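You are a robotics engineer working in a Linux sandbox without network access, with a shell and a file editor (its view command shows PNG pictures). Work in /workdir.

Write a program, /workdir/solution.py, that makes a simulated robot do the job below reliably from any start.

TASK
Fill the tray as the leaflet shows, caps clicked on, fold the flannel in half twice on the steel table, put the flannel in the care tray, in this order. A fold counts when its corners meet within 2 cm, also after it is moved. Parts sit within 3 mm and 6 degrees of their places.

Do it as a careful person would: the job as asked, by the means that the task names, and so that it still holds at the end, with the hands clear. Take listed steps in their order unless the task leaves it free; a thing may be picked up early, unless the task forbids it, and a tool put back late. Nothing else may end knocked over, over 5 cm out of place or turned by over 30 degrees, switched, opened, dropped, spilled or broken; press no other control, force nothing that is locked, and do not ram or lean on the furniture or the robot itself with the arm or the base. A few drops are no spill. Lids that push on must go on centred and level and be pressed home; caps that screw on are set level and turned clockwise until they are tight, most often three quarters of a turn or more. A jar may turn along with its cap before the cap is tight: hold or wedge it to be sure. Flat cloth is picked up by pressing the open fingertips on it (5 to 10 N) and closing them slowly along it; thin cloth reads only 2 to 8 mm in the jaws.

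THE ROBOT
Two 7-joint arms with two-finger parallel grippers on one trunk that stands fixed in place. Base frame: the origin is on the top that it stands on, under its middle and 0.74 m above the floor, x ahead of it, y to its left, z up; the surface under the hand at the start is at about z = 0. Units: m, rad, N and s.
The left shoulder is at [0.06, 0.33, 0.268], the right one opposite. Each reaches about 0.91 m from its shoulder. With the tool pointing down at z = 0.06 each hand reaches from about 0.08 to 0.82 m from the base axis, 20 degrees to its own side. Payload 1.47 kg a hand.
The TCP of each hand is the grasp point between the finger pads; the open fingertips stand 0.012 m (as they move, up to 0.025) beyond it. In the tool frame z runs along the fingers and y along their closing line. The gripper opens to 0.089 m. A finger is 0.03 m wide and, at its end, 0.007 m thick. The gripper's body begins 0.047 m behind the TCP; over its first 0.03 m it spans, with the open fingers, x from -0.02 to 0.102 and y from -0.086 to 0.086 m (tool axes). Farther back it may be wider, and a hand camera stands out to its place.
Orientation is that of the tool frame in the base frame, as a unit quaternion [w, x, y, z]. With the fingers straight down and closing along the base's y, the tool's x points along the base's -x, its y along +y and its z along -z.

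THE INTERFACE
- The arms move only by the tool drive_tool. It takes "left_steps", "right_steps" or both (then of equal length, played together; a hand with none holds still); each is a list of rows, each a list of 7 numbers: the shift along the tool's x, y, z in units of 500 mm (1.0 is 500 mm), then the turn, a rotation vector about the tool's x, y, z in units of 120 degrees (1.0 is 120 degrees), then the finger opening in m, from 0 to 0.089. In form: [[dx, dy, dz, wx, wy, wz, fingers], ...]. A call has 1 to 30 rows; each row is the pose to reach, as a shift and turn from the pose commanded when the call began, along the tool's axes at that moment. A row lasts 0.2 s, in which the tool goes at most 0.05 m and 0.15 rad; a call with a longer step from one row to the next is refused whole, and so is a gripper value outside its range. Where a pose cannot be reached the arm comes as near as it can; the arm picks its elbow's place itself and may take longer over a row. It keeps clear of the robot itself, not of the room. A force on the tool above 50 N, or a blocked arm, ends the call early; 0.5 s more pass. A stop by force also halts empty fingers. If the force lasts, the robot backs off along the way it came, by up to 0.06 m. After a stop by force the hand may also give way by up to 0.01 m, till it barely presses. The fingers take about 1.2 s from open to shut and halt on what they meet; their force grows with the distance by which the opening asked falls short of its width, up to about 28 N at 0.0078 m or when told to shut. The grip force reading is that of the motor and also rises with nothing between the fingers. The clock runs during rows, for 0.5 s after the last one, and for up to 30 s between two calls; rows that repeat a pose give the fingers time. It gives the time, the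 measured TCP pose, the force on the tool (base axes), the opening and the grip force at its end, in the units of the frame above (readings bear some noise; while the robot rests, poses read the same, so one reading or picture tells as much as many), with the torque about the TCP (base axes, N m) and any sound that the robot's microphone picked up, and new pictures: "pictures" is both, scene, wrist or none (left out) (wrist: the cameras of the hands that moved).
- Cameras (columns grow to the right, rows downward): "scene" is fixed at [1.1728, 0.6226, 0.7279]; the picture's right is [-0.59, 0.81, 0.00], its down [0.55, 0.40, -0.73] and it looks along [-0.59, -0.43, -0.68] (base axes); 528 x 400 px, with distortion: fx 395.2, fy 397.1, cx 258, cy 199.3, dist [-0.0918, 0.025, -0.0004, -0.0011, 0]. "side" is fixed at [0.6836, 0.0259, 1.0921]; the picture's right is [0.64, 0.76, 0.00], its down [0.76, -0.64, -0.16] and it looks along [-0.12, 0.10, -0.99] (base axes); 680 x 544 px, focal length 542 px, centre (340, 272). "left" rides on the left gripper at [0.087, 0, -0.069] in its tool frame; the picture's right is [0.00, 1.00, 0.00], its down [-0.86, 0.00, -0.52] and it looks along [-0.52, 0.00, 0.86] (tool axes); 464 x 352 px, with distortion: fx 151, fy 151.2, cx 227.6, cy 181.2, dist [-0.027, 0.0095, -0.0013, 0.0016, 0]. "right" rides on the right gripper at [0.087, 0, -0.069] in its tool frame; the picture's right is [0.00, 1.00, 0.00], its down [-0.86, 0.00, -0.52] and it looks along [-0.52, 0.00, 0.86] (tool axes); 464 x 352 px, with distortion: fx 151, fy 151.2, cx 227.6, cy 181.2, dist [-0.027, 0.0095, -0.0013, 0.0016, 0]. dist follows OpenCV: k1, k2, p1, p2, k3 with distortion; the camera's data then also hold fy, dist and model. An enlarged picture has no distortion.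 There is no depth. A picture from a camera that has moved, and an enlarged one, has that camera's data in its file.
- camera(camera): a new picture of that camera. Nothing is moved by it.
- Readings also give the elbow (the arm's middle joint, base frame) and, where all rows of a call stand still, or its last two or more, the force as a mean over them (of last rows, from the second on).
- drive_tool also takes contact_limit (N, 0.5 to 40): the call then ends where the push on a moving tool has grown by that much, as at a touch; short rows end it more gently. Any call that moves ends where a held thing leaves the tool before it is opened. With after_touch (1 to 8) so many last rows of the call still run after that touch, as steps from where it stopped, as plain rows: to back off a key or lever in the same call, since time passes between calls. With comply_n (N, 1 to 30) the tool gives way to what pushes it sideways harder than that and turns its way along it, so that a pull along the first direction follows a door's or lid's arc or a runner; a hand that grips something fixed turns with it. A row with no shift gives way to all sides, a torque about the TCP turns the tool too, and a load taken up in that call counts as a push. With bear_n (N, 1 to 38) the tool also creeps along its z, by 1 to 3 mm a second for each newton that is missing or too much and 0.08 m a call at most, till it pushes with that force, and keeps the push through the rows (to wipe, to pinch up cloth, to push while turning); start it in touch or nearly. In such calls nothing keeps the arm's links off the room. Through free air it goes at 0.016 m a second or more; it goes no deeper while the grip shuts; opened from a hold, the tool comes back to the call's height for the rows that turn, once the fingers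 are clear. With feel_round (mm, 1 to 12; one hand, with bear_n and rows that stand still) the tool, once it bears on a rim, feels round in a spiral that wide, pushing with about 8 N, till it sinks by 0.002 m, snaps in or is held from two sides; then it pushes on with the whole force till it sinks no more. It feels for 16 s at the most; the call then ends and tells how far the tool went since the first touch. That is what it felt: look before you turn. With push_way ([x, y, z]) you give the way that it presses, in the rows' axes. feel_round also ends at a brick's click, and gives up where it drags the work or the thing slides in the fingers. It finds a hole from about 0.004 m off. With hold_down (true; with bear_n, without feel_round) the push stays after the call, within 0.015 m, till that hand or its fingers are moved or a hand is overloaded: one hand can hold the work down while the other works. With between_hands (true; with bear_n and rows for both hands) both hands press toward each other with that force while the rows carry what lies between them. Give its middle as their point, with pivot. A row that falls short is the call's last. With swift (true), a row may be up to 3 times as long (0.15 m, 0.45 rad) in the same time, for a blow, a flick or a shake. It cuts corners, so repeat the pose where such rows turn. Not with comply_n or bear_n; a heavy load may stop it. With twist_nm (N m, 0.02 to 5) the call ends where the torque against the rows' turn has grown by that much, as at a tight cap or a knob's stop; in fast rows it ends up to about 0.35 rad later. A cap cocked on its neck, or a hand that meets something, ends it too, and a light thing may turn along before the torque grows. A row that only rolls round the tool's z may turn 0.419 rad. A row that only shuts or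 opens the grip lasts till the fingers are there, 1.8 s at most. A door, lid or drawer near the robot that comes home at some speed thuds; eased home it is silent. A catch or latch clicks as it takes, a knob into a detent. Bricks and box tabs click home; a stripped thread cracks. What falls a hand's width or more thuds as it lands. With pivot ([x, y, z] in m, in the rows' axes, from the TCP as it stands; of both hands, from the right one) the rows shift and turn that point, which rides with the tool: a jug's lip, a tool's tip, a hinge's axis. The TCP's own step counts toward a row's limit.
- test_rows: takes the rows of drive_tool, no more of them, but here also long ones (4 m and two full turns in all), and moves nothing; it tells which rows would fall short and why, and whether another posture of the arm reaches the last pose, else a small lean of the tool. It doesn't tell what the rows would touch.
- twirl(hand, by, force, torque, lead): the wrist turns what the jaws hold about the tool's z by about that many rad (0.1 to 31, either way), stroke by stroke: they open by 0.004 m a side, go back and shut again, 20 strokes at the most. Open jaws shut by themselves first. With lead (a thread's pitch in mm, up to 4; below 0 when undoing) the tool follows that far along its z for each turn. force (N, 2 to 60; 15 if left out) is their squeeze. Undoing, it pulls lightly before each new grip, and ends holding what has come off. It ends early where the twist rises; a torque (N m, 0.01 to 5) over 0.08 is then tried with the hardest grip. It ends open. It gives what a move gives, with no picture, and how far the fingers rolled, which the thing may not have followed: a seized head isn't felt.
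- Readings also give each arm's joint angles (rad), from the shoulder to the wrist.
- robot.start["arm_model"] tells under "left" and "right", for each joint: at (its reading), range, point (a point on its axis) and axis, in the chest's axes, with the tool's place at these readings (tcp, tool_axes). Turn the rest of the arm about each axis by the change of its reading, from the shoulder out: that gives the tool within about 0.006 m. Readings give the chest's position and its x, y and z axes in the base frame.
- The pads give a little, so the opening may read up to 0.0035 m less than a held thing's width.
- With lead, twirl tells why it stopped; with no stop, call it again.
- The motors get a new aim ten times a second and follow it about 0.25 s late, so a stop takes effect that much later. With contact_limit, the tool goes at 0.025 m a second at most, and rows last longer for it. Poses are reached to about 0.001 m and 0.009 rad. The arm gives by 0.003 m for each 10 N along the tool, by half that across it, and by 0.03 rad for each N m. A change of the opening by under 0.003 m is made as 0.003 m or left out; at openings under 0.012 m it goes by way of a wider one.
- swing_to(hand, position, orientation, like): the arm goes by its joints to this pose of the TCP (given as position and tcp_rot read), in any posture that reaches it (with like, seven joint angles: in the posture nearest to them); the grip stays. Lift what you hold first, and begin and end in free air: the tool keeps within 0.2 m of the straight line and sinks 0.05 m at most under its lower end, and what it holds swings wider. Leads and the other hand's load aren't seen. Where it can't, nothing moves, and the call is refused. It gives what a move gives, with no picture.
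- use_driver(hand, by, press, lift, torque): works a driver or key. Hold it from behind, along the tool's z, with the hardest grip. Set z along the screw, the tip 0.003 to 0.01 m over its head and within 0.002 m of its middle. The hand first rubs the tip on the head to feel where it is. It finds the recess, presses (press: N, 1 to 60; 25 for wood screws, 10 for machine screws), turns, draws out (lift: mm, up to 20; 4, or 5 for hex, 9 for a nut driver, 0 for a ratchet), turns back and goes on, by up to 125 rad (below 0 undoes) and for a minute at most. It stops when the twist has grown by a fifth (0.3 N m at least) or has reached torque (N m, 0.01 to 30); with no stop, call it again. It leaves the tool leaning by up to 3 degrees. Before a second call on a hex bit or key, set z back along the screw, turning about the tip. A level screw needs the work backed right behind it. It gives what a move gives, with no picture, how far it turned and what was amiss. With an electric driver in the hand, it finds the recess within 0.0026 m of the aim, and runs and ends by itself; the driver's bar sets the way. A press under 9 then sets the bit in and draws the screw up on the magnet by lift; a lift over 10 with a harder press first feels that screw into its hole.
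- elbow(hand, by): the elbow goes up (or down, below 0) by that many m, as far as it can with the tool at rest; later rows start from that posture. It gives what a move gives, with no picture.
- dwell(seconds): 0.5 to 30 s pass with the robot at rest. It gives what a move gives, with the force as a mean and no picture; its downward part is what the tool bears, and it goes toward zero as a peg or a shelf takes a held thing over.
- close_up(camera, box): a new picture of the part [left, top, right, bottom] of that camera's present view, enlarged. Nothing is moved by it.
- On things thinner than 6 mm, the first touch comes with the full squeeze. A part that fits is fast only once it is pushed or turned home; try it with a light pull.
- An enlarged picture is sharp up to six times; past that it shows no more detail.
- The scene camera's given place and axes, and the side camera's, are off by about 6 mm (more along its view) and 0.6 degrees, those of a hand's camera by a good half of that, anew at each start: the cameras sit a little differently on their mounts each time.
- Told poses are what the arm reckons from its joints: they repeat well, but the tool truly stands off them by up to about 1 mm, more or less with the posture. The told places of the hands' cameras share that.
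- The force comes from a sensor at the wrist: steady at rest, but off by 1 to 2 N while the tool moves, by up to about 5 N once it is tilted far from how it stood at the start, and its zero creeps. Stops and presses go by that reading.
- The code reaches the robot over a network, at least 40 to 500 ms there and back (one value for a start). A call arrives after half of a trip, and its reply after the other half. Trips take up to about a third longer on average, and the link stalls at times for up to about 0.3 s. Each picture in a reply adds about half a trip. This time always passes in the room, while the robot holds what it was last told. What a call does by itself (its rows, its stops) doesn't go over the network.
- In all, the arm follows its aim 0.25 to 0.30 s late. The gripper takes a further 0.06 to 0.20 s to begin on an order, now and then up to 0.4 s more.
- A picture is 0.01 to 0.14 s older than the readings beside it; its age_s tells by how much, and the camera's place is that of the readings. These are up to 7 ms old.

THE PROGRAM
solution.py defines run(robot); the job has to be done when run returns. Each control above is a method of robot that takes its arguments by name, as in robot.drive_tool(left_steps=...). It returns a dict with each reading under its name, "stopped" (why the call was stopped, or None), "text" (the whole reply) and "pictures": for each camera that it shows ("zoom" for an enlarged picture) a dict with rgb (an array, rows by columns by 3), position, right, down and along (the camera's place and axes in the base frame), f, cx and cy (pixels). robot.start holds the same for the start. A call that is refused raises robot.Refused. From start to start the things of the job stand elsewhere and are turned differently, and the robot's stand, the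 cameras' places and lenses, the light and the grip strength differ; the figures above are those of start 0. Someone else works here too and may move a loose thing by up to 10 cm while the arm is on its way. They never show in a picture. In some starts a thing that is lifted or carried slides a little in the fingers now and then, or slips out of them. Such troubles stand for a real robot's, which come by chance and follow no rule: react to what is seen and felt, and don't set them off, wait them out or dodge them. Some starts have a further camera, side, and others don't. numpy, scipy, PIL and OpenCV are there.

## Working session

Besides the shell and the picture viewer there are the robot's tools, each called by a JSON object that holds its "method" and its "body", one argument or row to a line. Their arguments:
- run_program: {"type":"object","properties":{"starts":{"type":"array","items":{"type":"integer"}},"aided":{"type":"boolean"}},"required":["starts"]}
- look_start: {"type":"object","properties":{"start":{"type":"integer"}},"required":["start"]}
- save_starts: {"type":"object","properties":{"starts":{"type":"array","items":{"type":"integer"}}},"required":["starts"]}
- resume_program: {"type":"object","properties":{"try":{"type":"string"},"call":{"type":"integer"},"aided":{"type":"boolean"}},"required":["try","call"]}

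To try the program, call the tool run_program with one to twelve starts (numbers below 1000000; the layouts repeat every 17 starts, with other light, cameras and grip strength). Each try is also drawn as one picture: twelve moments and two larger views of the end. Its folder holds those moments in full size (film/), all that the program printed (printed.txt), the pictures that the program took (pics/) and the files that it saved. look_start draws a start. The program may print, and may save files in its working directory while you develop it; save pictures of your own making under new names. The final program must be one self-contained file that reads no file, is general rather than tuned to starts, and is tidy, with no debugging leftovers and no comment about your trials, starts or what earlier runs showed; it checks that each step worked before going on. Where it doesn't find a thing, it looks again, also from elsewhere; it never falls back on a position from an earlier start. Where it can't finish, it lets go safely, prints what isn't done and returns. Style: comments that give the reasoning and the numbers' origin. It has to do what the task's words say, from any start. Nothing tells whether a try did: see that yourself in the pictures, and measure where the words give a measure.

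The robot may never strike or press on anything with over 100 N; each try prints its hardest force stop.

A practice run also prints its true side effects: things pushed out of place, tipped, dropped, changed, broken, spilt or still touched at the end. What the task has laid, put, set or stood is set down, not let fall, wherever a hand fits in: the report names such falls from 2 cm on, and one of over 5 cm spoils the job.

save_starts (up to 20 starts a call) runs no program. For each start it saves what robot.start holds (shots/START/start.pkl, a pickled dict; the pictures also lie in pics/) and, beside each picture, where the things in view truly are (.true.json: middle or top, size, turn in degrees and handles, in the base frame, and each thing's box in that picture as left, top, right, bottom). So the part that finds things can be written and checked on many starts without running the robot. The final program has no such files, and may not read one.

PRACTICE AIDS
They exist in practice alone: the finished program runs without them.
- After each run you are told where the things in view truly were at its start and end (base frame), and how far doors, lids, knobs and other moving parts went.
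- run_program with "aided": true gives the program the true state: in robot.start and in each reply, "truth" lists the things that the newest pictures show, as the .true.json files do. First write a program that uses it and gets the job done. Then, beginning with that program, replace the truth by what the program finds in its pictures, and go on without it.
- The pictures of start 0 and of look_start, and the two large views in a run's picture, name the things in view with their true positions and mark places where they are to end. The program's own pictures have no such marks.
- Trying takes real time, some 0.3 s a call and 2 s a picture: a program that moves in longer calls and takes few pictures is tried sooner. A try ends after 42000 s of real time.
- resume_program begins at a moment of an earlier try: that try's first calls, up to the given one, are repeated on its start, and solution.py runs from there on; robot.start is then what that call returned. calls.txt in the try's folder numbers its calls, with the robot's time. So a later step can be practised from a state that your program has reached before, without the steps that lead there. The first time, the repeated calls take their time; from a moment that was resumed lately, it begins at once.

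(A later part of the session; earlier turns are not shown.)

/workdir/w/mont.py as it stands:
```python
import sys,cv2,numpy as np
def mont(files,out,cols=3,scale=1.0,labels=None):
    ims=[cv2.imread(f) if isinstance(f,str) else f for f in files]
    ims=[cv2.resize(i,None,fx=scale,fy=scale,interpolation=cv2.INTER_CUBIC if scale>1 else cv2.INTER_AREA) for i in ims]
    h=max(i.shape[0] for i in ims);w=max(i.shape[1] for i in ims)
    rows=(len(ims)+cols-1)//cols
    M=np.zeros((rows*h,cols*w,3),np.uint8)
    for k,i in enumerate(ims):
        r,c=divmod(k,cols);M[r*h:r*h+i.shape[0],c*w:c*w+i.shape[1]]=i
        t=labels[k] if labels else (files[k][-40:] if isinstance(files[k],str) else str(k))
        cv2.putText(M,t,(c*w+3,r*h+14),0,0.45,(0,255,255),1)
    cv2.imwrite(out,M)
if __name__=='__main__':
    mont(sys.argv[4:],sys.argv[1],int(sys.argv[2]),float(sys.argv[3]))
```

View /workdir/w/m1.png

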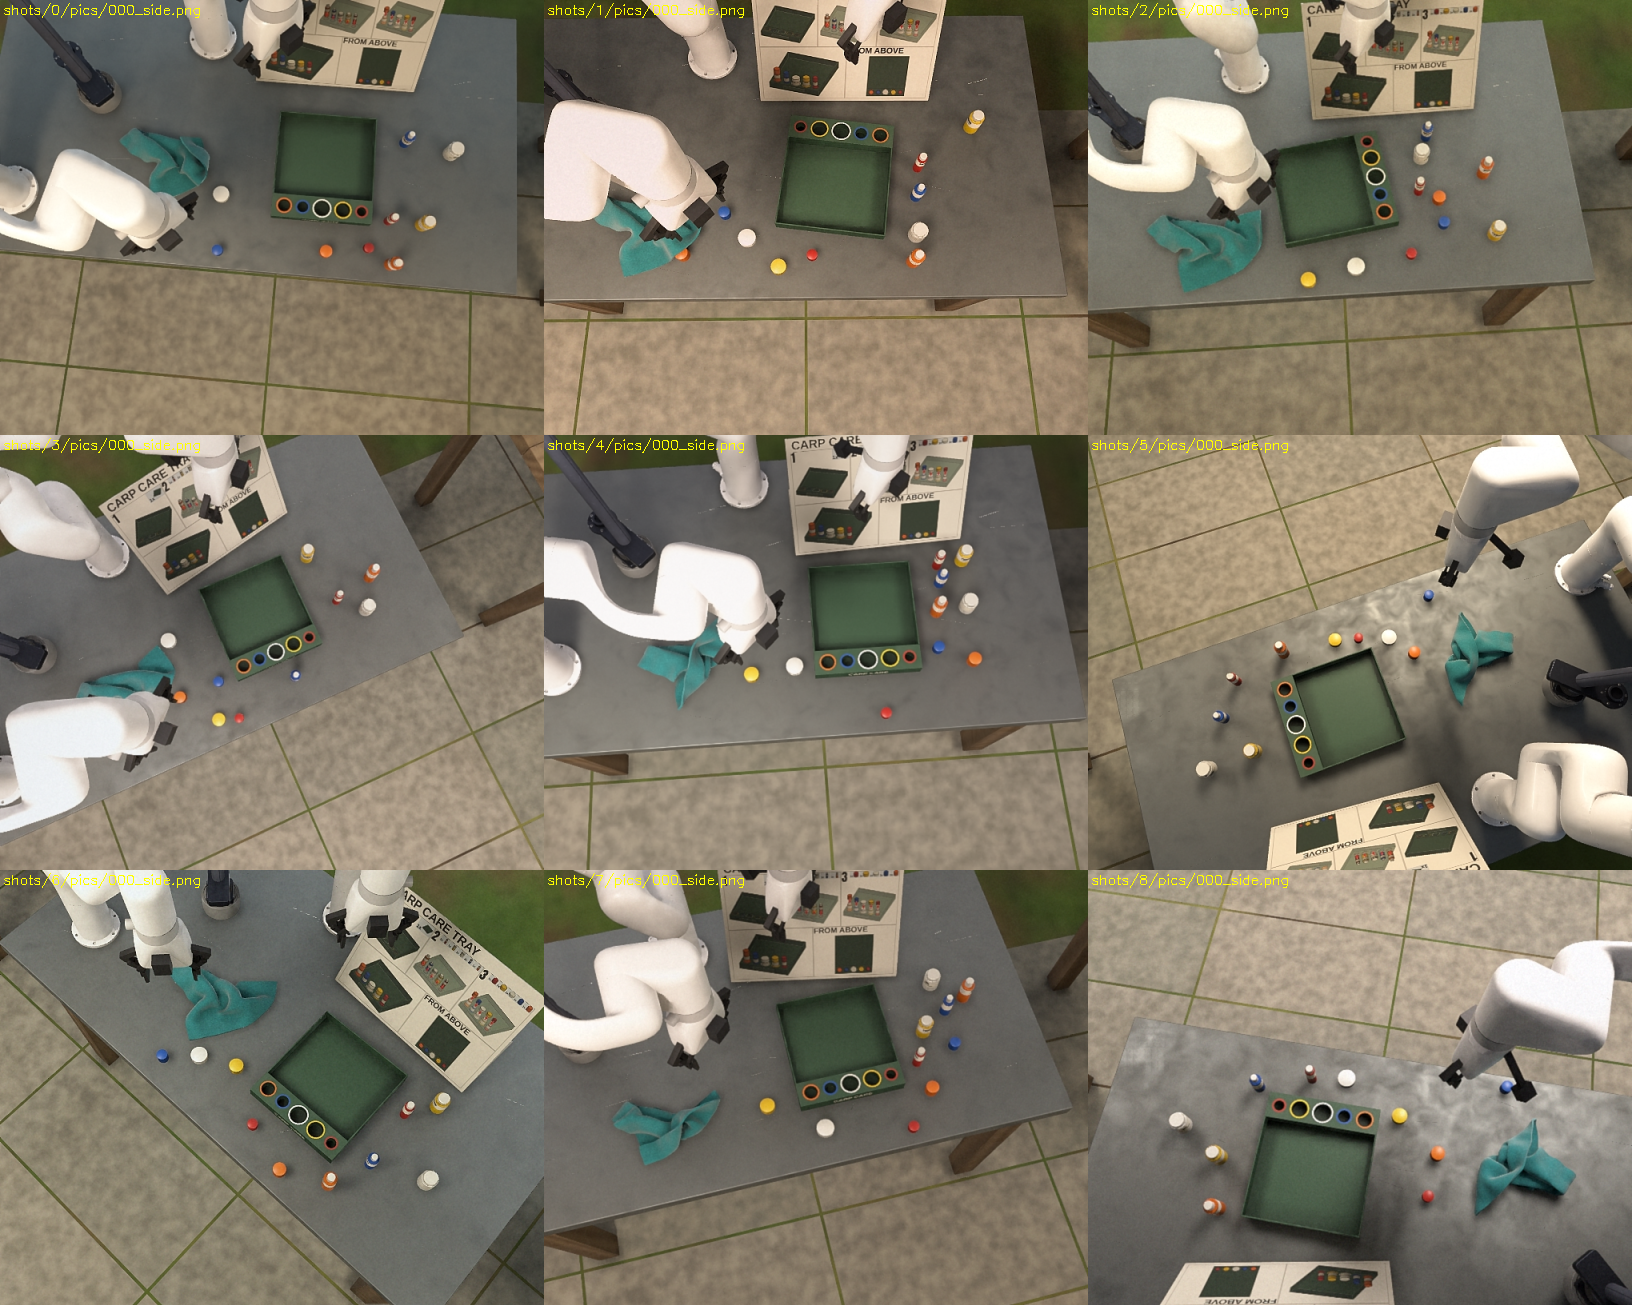

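{"method": "run_program", "body": {
  "starts": [0],
  "aided": true
}}

```text
start 0: the program ran to its end; ended at 2 s after 8 calls; force stops 0; side effects: none; picture: runs/002_start0/film.png
truly, at the start (base frame, m): antiseptic spray bottle middle [0.823, 0.283, 0.042], turned -81.0 degrees; mouth drops bottle middle [0.614, 0.524, 0.036], turned 22.0 degrees; wound gel jar middle [0.712, 0.596, 0.026], turned 56.0 degrees; wound powder shaker middle [0.801, 0.412, 0.033], turned 138.0 degrees; swab tube middle [0.739, 0.352, 0.038], turned -35.0 degrees; orange cap middle [0.695, 0.179, 0.013], turned 151.0 degrees; blue cap middle [0.52, -0.024, 0.012], turned 20.0 degrees; white cap middle [0.414, 0.072, 0.008], turned 113.0 degrees; yellow cap middle [0.357, -0.141, 0.009], turned 44.0 degrees; red cap middle [0.757, 0.267, 0.01], turned -94.0 degrees; flannel middle [0.245, 0.031, 0.021], its own corners [[0.175, -0.036, 0.003], [0.222, 0.057, 0.003], [0.247, 0.084, 0.058], [0.322, -0.071, 0.003]], 30% lying open; steel table top [0.322, 0.244, 0.0], turned 45.0 degrees; care tray inside top [0.513, 0.336, 0.004], turned 45.0 degrees; leaflet middle [0.311, 0.556, 0.133], turned 45.0 degrees; care tray middle [0.532, 0.316, 0.017], turned 45.0 degrees
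truly, at the end (base frame, m): antiseptic spray bottle middle [0.823, 0.283, 0.042], turned -81.0 degrees; mouth drops bottle middle [0.614, 0.524, 0.036], turned 22.0 degrees; wound gel jar middle [0.712, 0.596, 0.026], turned 56.0 degrees; wound powder shaker middle [0.801, 0.412, 0.033], turned 138.0 degrees; swab tube middle [0.739, 0.352, 0.038], turned -35.0 degrees; orange cap middle [0.695, 0.179, 0.013], turned 151.0 degrees; blue cap middle [0.52, -0.024, 0.012], turned 20.0 degrees; white cap middle [0.414, 0.072, 0.008], turned 113.0 degrees; yellow cap middle [0.357, -0.141, 0.009], turned 44.0 degrees; red cap middle [0.757, 0.267, 0.01], turned -94.0 degrees; flannel middle [0.245, 0.031, 0.021], its own corners [[0.175, -0.036, 0.003], [0.222, 0.057, 0.003], [0.247, 0.084, 0.058], [0.322, -0.071, 0.003]], 30% lying open; steel table top [0.322, 0.244, 0.0], turned 45.0 degrees; care tray inside top [0.513, 0.336, 0.004], turned 45.0 degrees; leaflet middle [0.311, 0.556, 0.133], turned 45.0 degrees; care tray middle [0.532, 0.316, 0.017], turned 45.0 degrees
['Refused', 'start']
1.82 times; it has an f, cx and cy of its own
{'position': array([1.1728, 0.6226, 0.7279]), 'right': array([-0.588 ,  0.8089,  0.    ]), 'down': array([ 0.5506,  0.4002, -0.7325]), 'along': array([-0.5925, -0.4307, -0.6807]), 'f': 719.3, 'cx': 1.6, 'cy': 226.8, 'age_s': 0.116, 'rgb': (399, 528, 3)}
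2.29 times; it has an f, cx and cy of its own
{'position': array([ 0.3716, -0.0616,  0.3114]), 'right': array([0.0091, 1.    , 0.0023]), 'down': array([ 0.8575, -0.009 ,  0.5145]), 'along': array([ 0.5144, -0.0027, -0.8575]), 'f': 345.1, 'cx': 65.0, 'cy': 422.1, 'age_s': 0.125, 'rgb': (354, 464, 3)}
```

```bash
cd /workdir; ls runs/002_start0 runs/002_start0/pics; cat runs/002_start0/calls.txt; python3 w/mont.py w/m1.png 3 1 runs/002_start0/pics/*zoom*.png; cat runs/002_start0/pics/*zoom*.json
```

```text
runs/002_start0:
calls.txt
film
film.png
pics
printed.txt
solution.py

runs/002_start0/pics:
000_left.json
000_left.png
000_right.json
000_right.png
000_scene.json
000_scene.png
000_side.json
000_side.png
001_zoom.json
001_zoom.png
002_zoom.json
002_zoom.png
003_zoom.json
003_zoom.png
004_zoom.json
004_zoom.png
005_zoom.json
005_zoom.png
006_zoom.json
006_zoom.png
007_zoom.json
007_zoom.png
008_zoom.json
008_zoom.png
1 0.1 s close_up
2 0.3 s close_up
3 0.5 s close_up
4 0.8 s close_up
5 1.0 s close_up
6 1.2 s close_up
7 1.4 s close_up
8 1.6 s close_up
{"position": [1.1728, 0.6226, 0.7279], "right": [-0.588, 0.8089, 0.0], "down": [0.5506, 0.4002, -0.7325], "along": [-0.5925, -0.4307, -0.6807], "f": 719.3, "cx": 1.6, "cy": 226.8, "age_s": 0.116}{"position": [0.6836, 0.0259, 1.0921], "right": [0.6442, 0.7649, 0.0], "down": [0.7554, -0.6362, -0.1568], "along": [-0.1199, 0.101, -0.9876], "f": 1534.7, "cx": 56.7, "cy": 770.7, "age_s": 0.134}{"position": [0.2643, 0.3024, 0.4094], "right": [-0.0, 1.0, -0.0011], "down": [0.8557, 0.0006, 0.5174], "along": [0.5174, -0.0009, -0.8557], "f": 240.1, "cx": 79.4, "cy": 291.8, "age_s": 0.109}{"position": [1.1728, 0.6226, 0.7279], "right": [-0.588, 0.8089, 0.0], "down": [0.5506, 0.4002, -0.7325], "along": [-0.5925, -0.4307, -0.6807], "f":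 858.7, "cx": 157.9, "cy": 64.1, "age_s": 0.101}{"position": [1.1728, 0.6226, 0.7279], "right": [-0.588, 0.8089, 0.0], "down": [0.5506, 0.4002, -0.7325], "along": [-0.5925, -0.4307, -0.6807], "f": 1958.0, "cx": 178.5, "cy": 543.7, "age_s": 0.112}{"position": [0.6836, 0.0259, 1.0921], "right": [0.6442, 0.7649, 0.0], "down": [0.7554, -0.6362, -0.1568], "along": [-0.1199, 0.101, -0.9876], "f": 2678.7, "cx": 1007.6, "cy": 603.3, "age_s": 0.12}{"position": [0.6836, 0.0259, 1.0921], "right": [0.6442, 0.7649, 0.0], "down": [0.7554, -0.6362, -0.1568], "along": [-0.1199, 0.101, -0.9876], "f": 1601.4, "cx": 29.6, "cy": 218.8, "age_s": 0.13}{"position": [0.3716, -0.0616, 0.3114], "right": [0.0091, 1.0, 0.0023], "down": [0.8575, -0.009, 0.5145], "along": [0.5144, -0.0027, -0.8575], "f": 345.1, "cx": 65.0, "cy": 422.1, "age_s": 0.125}
```

View /workdir/w/m1.png

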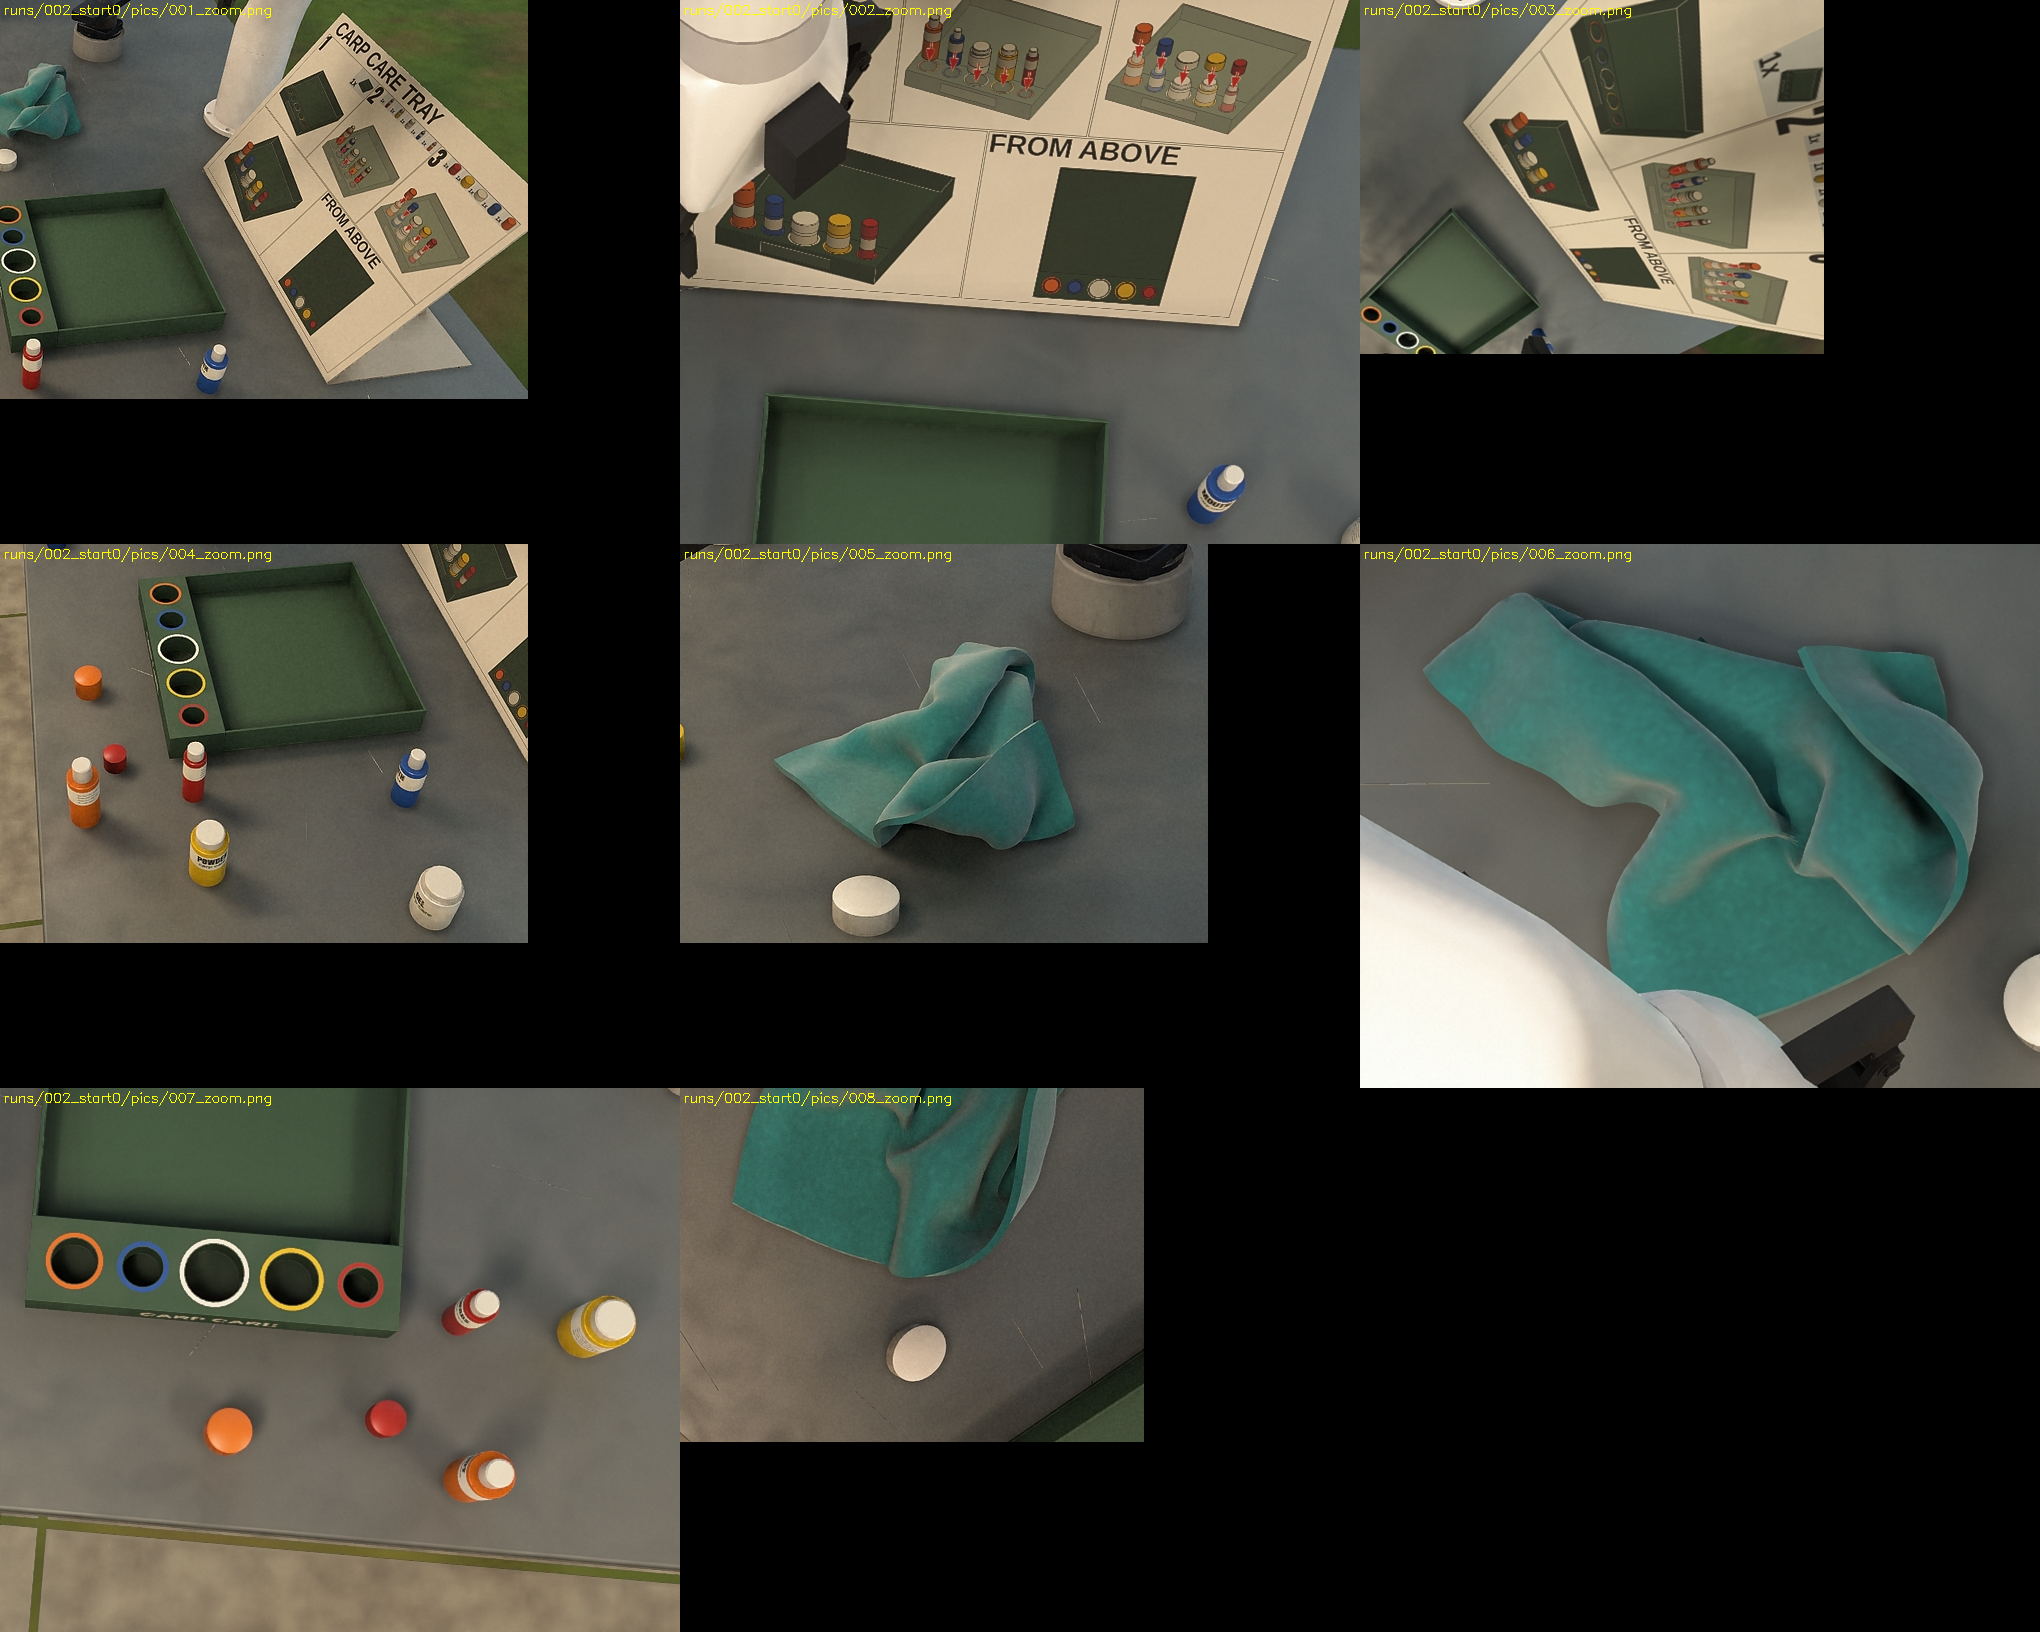

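View /workdir/runs/002_start0/film.png

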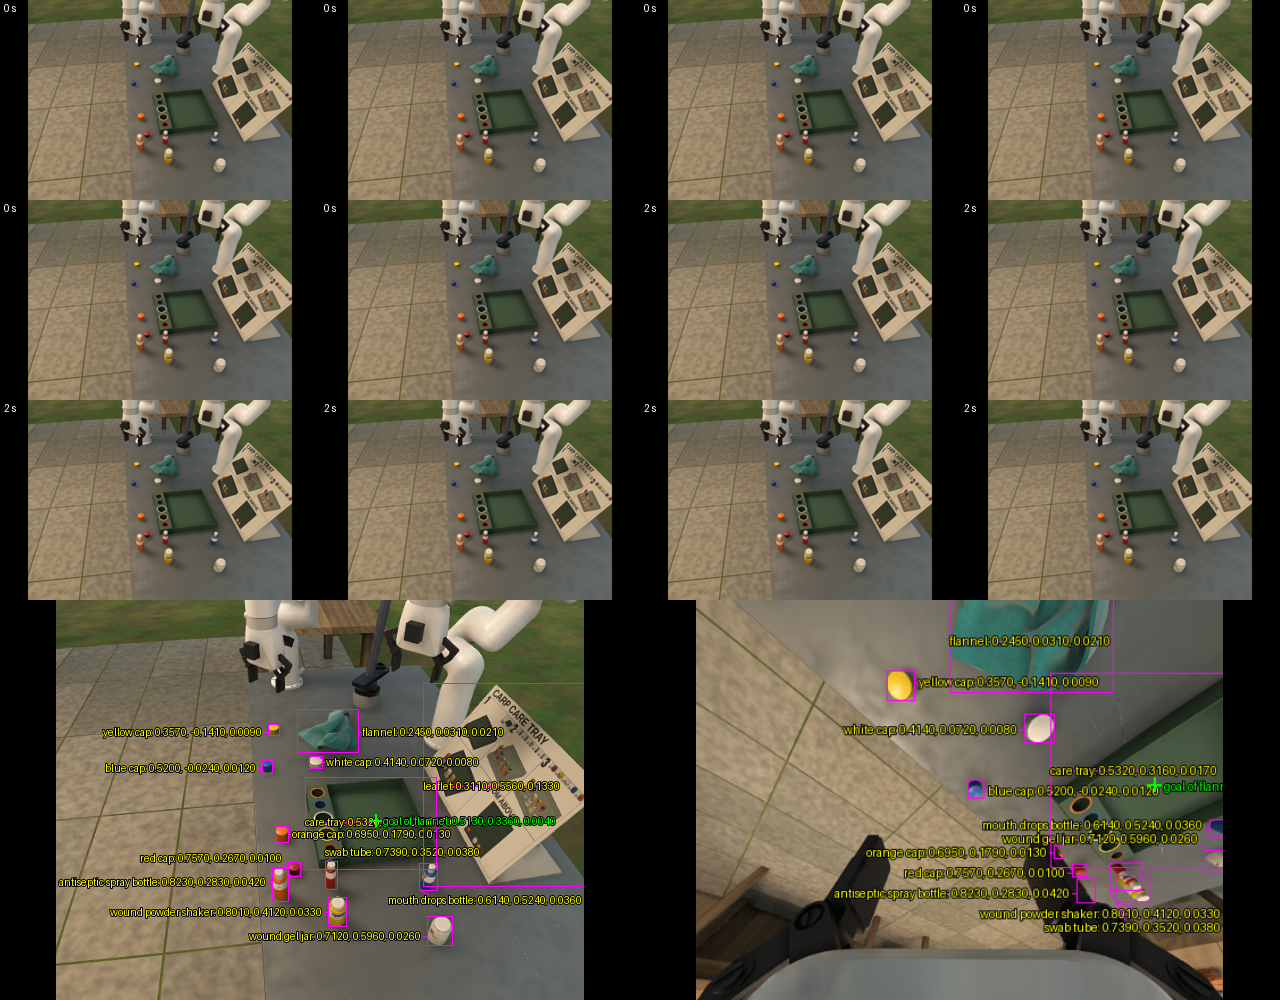

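```bash
cd /workdir; cat > w/cam.py <<'E'
import numpy as np, cv2, json, glob, pickle
def load(path):
    p=json.load(open(path.replace('.png','.json')))
    p={k:(np.array(v,float) if isinstance(v,list) else v) for k,v in p.items()}
    p['rgb']=cv2.imread(path)[:,:,::-1].copy(); return p
def proj(p,X):
    X=np.asarray(X,float); d=X-p['position']
    z=d@p['along']; x=d@p['right']/z; y=d@p['down']/z
    if 'dist' in p:
        k1,k2,p1,p2,k3=p['dist']; r2=x*x+y*y; s=1+k1*r2+k2*r2*r2+k3*r2**3
        x,y=x*s+2*p1*x*y+p2*(r2+2*x*x), y*s+p1*(r2+2*y*y)+2*p2*x*y
    return np.stack([p['f']*x+p['cx'],p.get('fy',p['f'])*y+p['cy']],-1)
def truth(s):
    th={}
    for f in glob.glob(f'/workdir/shots/{s}/pics/*.true.json'):
        for t in json.load(open(f))['things']: th[t['name']]=t
    return th
def ortho(p,x0,x1,y0,y1,z=0,res=0.001):
    xs=np.arange(x1,x0,-res); ys=np.arange(y1,y0,-res)
    X=np.stack(np.meshgrid(xs,ys,indexing='ij')+(np.full((len(xs),len(ys)),z),),-1) if False else np.dstack([*np.meshgrid(xs,ys,indexing='ij'),np.full((len(xs),len(ys)),z)])
    uv=proj(p,X).astype(np.float32)
    return cv2.remap(p['rgb'],uv[...,0],uv[...,1],cv2.INTER_LINEAR)
E
cat > /tmp/a.py <<'E'
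import sys; sys.path.insert(0,'/workdir/w')
from cam import *; from mont import mont
ims=[];import itertools
for s in range(17):
    th=truth(s); L=th['leaflet']; a=np.radians(L['yaw']); u=np.array([np.cos(a),np.sin(a),0]); v=np.array([-np.sin(a),np.cos(a),0])
    c=np.array(L['centre']);c[2]=0
    p=load(f'/workdir/shots/{s}/pics/000_scene.png')
    U,T=np.meshgrid(np.linspace(-.22,.22,400),np.linspace(1,0,280))
    X=c+U[...,None]*u+(-0.0965+0.17*T)[...,None]*v+(0.265*T)[...,None]*np.array([0,0,1])
    uv=proj(p,X).astype(np.float32); ims.append(cv2.remap(p['rgb'],uv[...,0],uv[...,1],cv2.INTER_CUBIC)[:,:,::-1])
    f=th['flannel']; oc=np.array(f['own_corners'])
    print(s,f['lies_open'],f['top_z'],oc[:,2],np.round([np.linalg.norm(oc[i]-oc[j]) for i,j in itertools.combinations(range(4),2)],3))
mont(ims,'/workdir/w/m1.png',4,1)
E
python3 /tmp/a.py
cat > solution.py <<'E'
import numpy as np
def run(robot):
    for b in ([385,85,475,150],[425,115,505,180],[460,145,528,215],[370,150,440,205],[400,205,470,265],[460,175,515,230]):
        r=robot.close_up(camera='scene',box=b)
E
```

```text
0 0.3 0.058 [0.003 0.003 0.058 0.003] [0.104 0.15  0.151 0.066 0.162 0.181]
1 0.35 0.054 [0.003 0.003 0.021 0.003] [0.12  0.237 0.144 0.119 0.151 0.247]
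2 0.38 0.053 [0.003 0.003 0.032 0.003] [0.108 0.25  0.146 0.143 0.162 0.26 ]
3 0.35 0.057 [0.003 0.003 0.003 0.003] [0.107 0.235 0.139 0.128 0.151 0.244]
4 0.24 0.077 [0.003 0.002 0.011 0.016] [0.102 0.22  0.116 0.124 0.141 0.257]
5 0.25 0.058 [0.003 0.003 0.013 0.011] [0.102 0.22  0.118 0.122 0.148 0.26 ]
6 0.38 0.048 [0.003 0.003 0.003 0.003] [0.104 0.257 0.165 0.153 0.167 0.27 ]
7 0.24 0.078 [0.003 0.003 0.003 0.019] [0.109 0.229 0.071 0.124 0.092 0.214]
8 0.24 0.074 [0.003 0.002 0.011 0.015] [0.102 0.215 0.117 0.119 0.146 0.257]
9 0.36 0.052 [0.003 0.003 0.003 0.003] [0.122 0.24  0.15  0.119 0.16  0.248]
10 0.36 0.053 [0.003 0.003 0.003 0.003] [0.126 0.252 0.15  0.126 0.16  0.252]
11 0.38 0.051 [0.003 0.003 0.021 0.003] [0.103 0.241 0.149 0.139 0.16  0.261]
12 0.37 0.053 [0.003 0.003 0.003 0.003] [0.118 0.24  0.144 0.122 0.16  0.249]
13 0.38 0.049 [0.003 0.003 0.003 0.003] [0.108 0.258 0.156 0.151 0.157 0.265]
14 0.24 0.074 [0.003 0.003 0.012 0.016] [0.102 0.216 0.116 0.118 0.149 0.259]
15 0.4 0.048 [0.003 0.003 0.003 0.003] [0.127 0.25  0.188 0.123 0.175 0.245]
16 0.24 0.08 [0.003 0.003 0.004 0.011] [0.104 0.222 0.063 0.122 0.093 0.213]
```

View /workdir/w/m1.png

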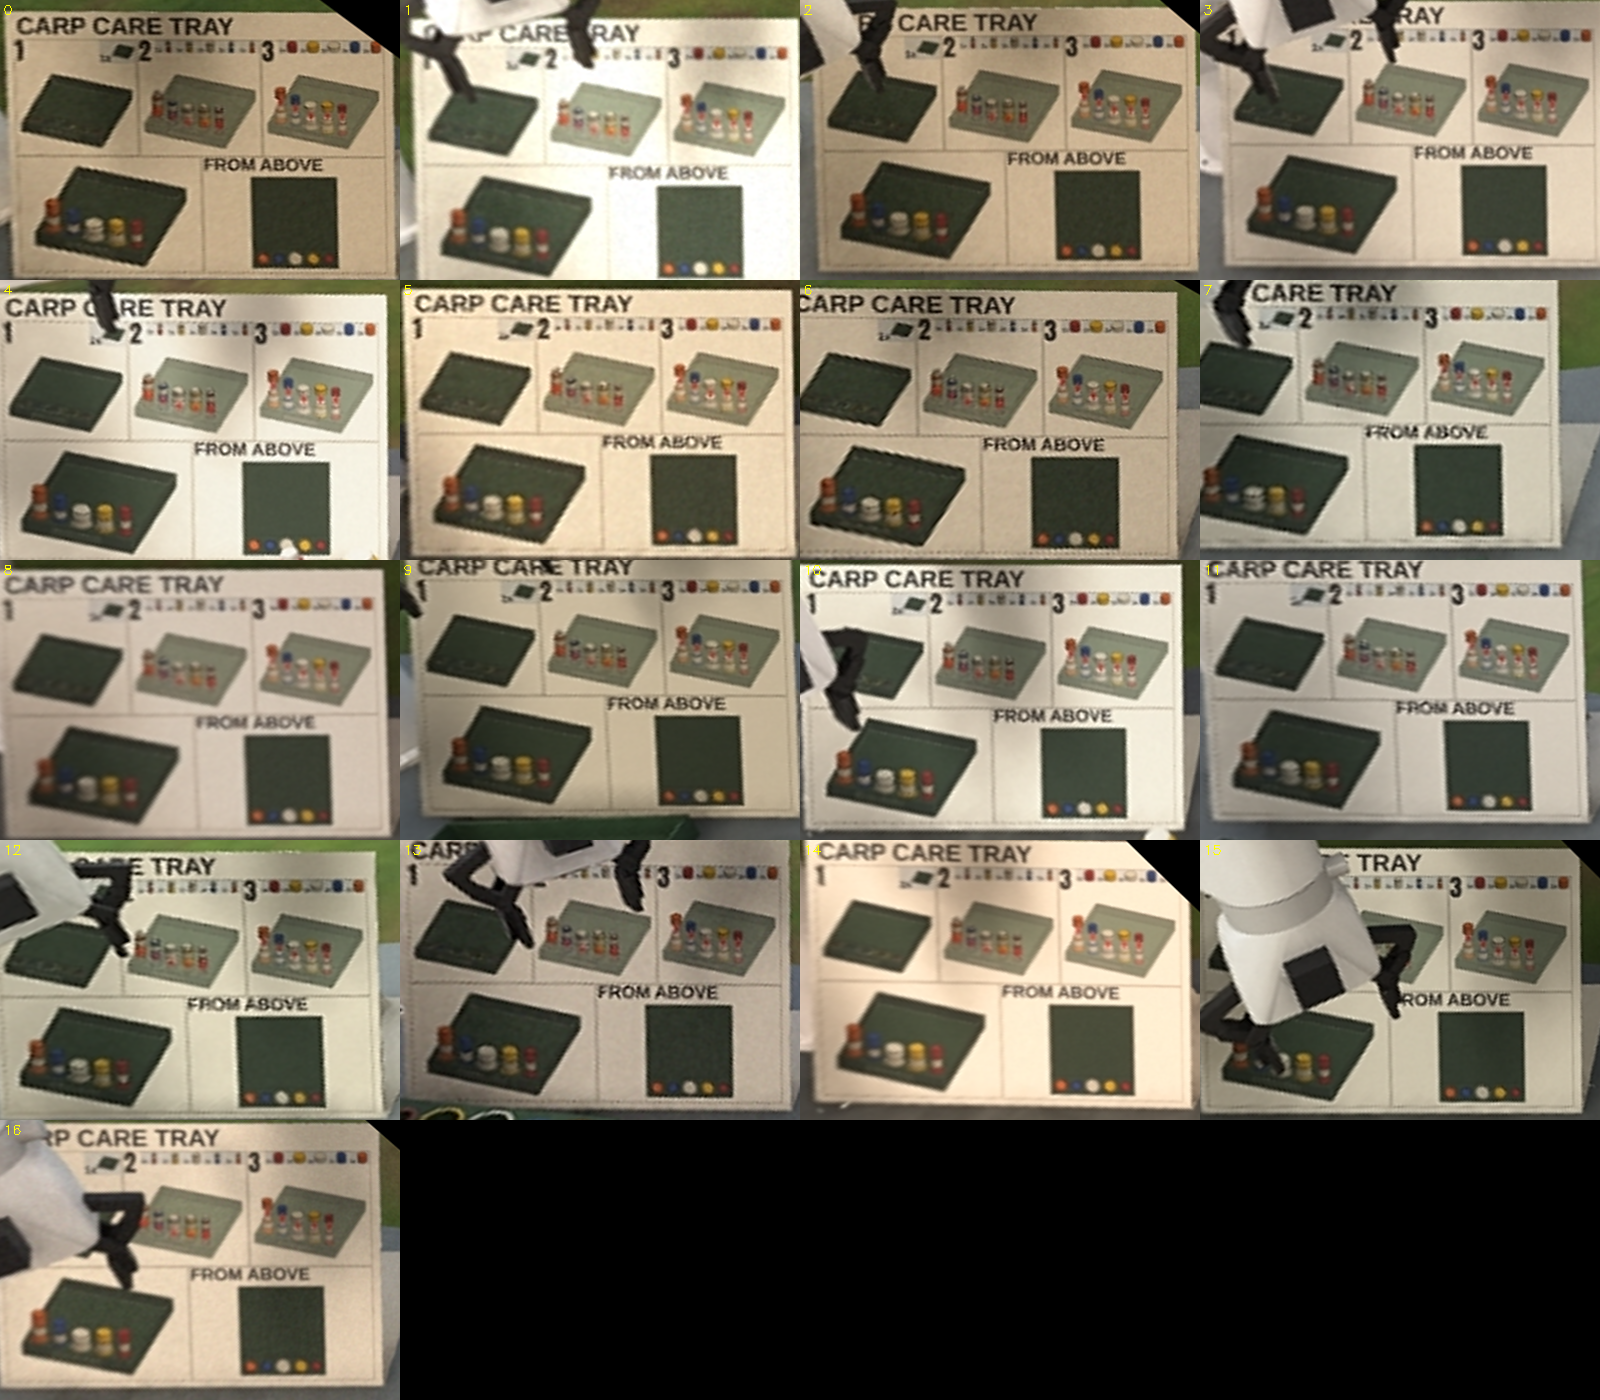

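{"method": "run_program", "body": {
  "starts": [0]
}}

```text
start 0: the program ran to its end; ended at 1 s after 6 calls; force stops 0; side effects: none; picture: runs/003_start0/film.png
truly, at the start (base frame, m): antiseptic spray bottle middle [0.823, 0.283, 0.042], turned -81.0 degrees; mouth drops bottle middle [0.614, 0.524, 0.036], turned 22.0 degrees; wound gel jar middle [0.712, 0.596, 0.026], turned 56.0 degrees; wound powder shaker middle [0.801, 0.412, 0.033], turned 138.0 degrees; swab tube middle [0.739, 0.352, 0.038], turned -35.0 degrees; orange cap middle [0.695, 0.179, 0.013], turned 151.0 degrees; blue cap middle [0.52, -0.024, 0.012], turned 20.0 degrees; white cap middle [0.414, 0.072, 0.008], turned 113.0 degrees; yellow cap middle [0.357, -0.141, 0.009], turned 44.0 degrees; red cap middle [0.757, 0.267, 0.01], turned -94.0 degrees; flannel middle [0.245, 0.031, 0.021], its own corners [[0.175, -0.036, 0.003], [0.222, 0.057, 0.003], [0.247, 0.084, 0.058], [0.322, -0.071, 0.003]], 30% lying open; steel table top [0.322, 0.244, 0.0], turned 45.0 degrees; care tray inside top [0.513, 0.336, 0.004], turned 45.0 degrees; leaflet middle [0.311, 0.556, 0.133], turned 45.0 degrees; care tray middle [0.532, 0.316, 0.017], turned 45.0 degrees
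truly, at the end (base frame, m): antiseptic spray bottle middle [0.823, 0.283, 0.042], turned -81.0 degrees; mouth drops bottle middle [0.614, 0.524, 0.036], turned 22.0 degrees; wound gel jar middle [0.712, 0.596, 0.026], turned 56.0 degrees; wound powder shaker middle [0.801, 0.412, 0.033], turned 138.0 degrees; swab tube middle [0.739, 0.352, 0.038], turned -35.0 degrees; orange cap middle [0.695, 0.179, 0.013], turned 151.0 degrees; blue cap middle [0.52, -0.024, 0.012], turned 20.0 degrees; white cap middle [0.414, 0.072, 0.008], turned 113.0 degrees; yellow cap middle [0.357, -0.141, 0.009], turned 44.0 degrees; red cap middle [0.757, 0.267, 0.01], turned -94.0 degrees; flannel middle [0.245, 0.031, 0.021], its own corners [[0.175, -0.036, 0.003], [0.222, 0.057, 0.003], [0.247, 0.084, 0.058], [0.322, -0.071, 0.003]], 30% lying open; steel table top [0.322, 0.244, 0.0], turned 45.0 degrees; care tray inside top [0.513, 0.336, 0.004], turned 45.0 degrees; leaflet middle [0.311, 0.556, 0.133], turned 45.0 degrees; care tray middle [0.532, 0.316, 0.017], turned 45.0 degrees
```

```bash
cd /workdir; python3 w/mont.py w/m1.png 3 1 runs/003_start0/pics/*zoom*.png
```

```text
(no output)
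```

View /workdir/w/m1.png

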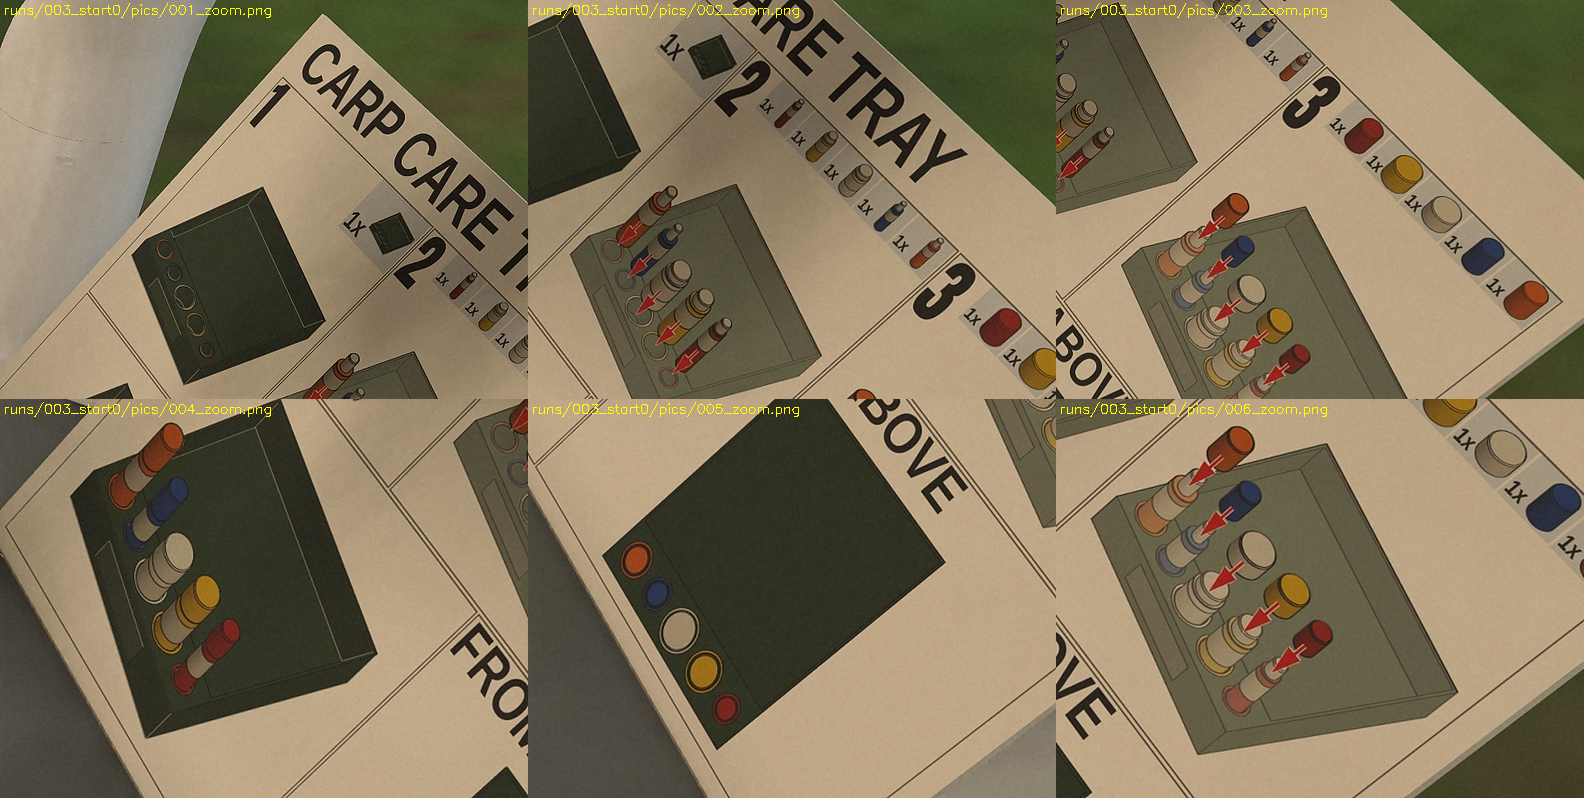

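```bash
cd /workdir
cat > w/lib0.py <<'E'
import numpy as np, cv2, time
from scipy.spatial.transform import Rotation as Rot
np.set_printoptions(precision=4,suppress=True,linewidth=160)
SH={'left':np.array([.06,.33]),'right':np.array([.06,-.33])}
D=np.diag([1.,-1,-1])
rad=np.radians
def Rof(yaw,pitch=0,roll=0):
    return Rot.from_euler('z',yaw).as_matrix()@D@Rot.from_euler('YX',[pitch,roll]).as_matrix()
def wrap(a): return (a+np.pi)%(2*np.pi)-np.pi
class Bot:
    def __init__(s,robot):
        s.r=robot; s.last=dict(robot.start); s.w={h:min(.089,robot.start[h+'_width']) for h in SH}; s.truth={}
        s.note(robot.start)
    def note(s,r):
        s.last.update({k:v for k,v in r.items() if k!='pictures'})
        for t in r.get('truth') or []: s.truth[t['name']]=t
        return r
    def p(s,h): return np.array(s.last[h+'_position'],float)
    def R(s,h):
        q=s.last[h+'_tcp_rot']; return Rot.from_quat([*q[1:],q[0]]).as_matrix()
    def F(s,h): return np.array(s.last[h+'_force'],float)
    def az(s,h,p): d=np.asarray(p)[:2]-SH[h]; return np.arctan2(d[1],d[0])
    def yaw(s,h):
        R=s.R(h); y=np.arctan2(R[0,1],-R[1,1])
        g=s.az(h,s.p(h))+(1 if h=='left' else -1)*s.last[h+'_joint angles'][6]
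        return g+wrap(y-g)
    def state(s,h):
        y=s.yaw(h); e=Rot.from_matrix(Rof(y).T@s.R(h)).as_euler('YXZ')
        return np.array([*s.p(h),y,e[0],e[1],s.w[h]])
    def go(s,paths,step=.045,turn=.14,hold=0,**kw):
        """paths: hand -> list of [x,y,z,yaw,pitch,roll,w] (nan/None keeps)"""
        cur={h:s.state(h) for h in paths}; seq={h:[] for h in paths}
        for k in range(len(next(iter(paths.values())))):
            tg={}
            for h in paths:
                t=np.array([np.nan if v is None else v for v in paths[h][k]],float); tg[h]=np.where(np.isnan(t),cur[h],t)
            n=max(1,*[int(np.ceil(max(np.linalg.norm((tg[h]-cur[h])[:3])/step,np.abs((tg[h]-cur[h])[3:6]).sum()/turn))) for h in paths])
            for h in paths:
                seq[h]+=[cur[h]+(tg[h]-cur[h])*(i+1)/n for i in range(n)]; cur[h]=tg[h]
        for h in paths: seq[h]+=[cur[h]]*hold
        N=len(next(iter(seq.values()))); i=0; pics=kw.pop('pictures',None)
        while i<N:
            j=min(N,i+30)
            for h in paths:
                y0=s.yaw(h)
                while abs(seq[h][j-1][3]-y0)>2.9: j-=1
            args={}
            for h in paths:
                p0,R0=s.p(h),s.R(h)
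                args[h+'_steps']=[[*(R0.T@(q[:3]-p0)/.5).tolist(),*(Rot.from_matrix(R0.T@Rof(*q[3:6])).as_rotvec()/rad(120)).tolist(),float(np.clip(q[6],0,.089))] for q in seq[h][i:j]]
                s.w[h]=seq[h][j-1][6]
            if j==N and pics: args['pictures']=pics
            r=s.note(s.r.drive_tool(**args,**kw)); i=j
            if r['stopped']: print('STOP',r['stopped']); break
        return r
    def to(s,h,x=None,y=None,z=None,yaw=None,pitch=None,roll=None,w=None,**kw):
        return s.go({h:[[x,y,z,yaw,pitch,roll,w]]},**kw)
    def grip(s,h,w,**kw):
        s.w[h]=w; return s.note(s.r.drive_tool(**{h+'_steps':[[0,0,0,0,0,0,w]]},**kw))
    def cam(s,c): return s.note(s.r.camera(camera=c))['pictures'][c]
    def zoom(s,c,box): return s.note(s.r.close_up(camera=c,box=[int(v) for v in box]))['pictures']['zoom']
    def say(s,h,tag=''):
        print(tag,h,'t',s.last['t'],'p',s.p(h),'ypr',np.degrees(s.state(h)[3:6]).round(1),'F',s.F(h),'w',s.last[h+'_width'],s.last[h+'_grip_force'])
    def cloth(s,tag=''):
        f=s.truth.get('flannel'); print(tag,f['own_corners'],f['lies_open'],f['top_z'],{k:v for k,v in f.items() if k not in('name','centre','corners','own_corners','lies_open','top_z','box')})
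E
cat > w/e1.py <<'E'
def run(robot):
    t0=time.time()
    b=Bot(robot); h='right'
    b.cloth()
    r=b.to(h,.40,.13,.15,rad(135),0,0); print(r['text']); print([k for k in r])
    b.to(h,.36,.14,.06); b.say(h)
    for w in (.089,.07,.05,.03,.015,0):
        b.to(h,z=.04); b.grip(h,w)
        r=b.to(h,z=.0,step=.002,contact_limit=3); b.say(h,f'touch {w}')
    print(r['text'])
    b.to(h,z=.15,w=.05)
    print(time.time()-t0)
    oc=np.array(b.truth['flannel']['own_corners']); c=np.array(b.truth['flannel']['centre'])
    k=3; d=(c-oc[k])[:2]; d/=np.linalg.norm(d); P=oc[k][:2]+.025*d
    yaw=np.arctan2(d[1],d[0]); az=b.az(h,P); yaw=az+wrap(yaw-az)
    print(P,np.degrees(yaw))
    b.to(h,*P,.15,yaw,w=.04); b.to(h,z=.05,pictures='both')
    r=b.to(h,z=0,step=.004,contact_limit=4); b.say(h,'cloth')
    r=b.note(robot.drive_tool(right_steps=[[0,0,0,0,0,0,w] for w in (.04,.04,.035,.03,.025,.02,.015,.01,.005,0,0,0,0)],bear_n=7,pictures='both')); b.w[h]=0; b.say(h,'pinch'); print(r['text'])
    b.to(h,z=.15,step=.02,pictures='both'); b.say(h,'lift'); b.cloth()
    b.to(h,.36,-.05,.47,step=.02,hold=5,pictures='both'); b.say(h,'lift'); b.cloth()
    b.cam('side')
    print(time.time()-t0)
E
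cat w/lib0.py w/e1.py > solution.py
```

```text
(no output)
```

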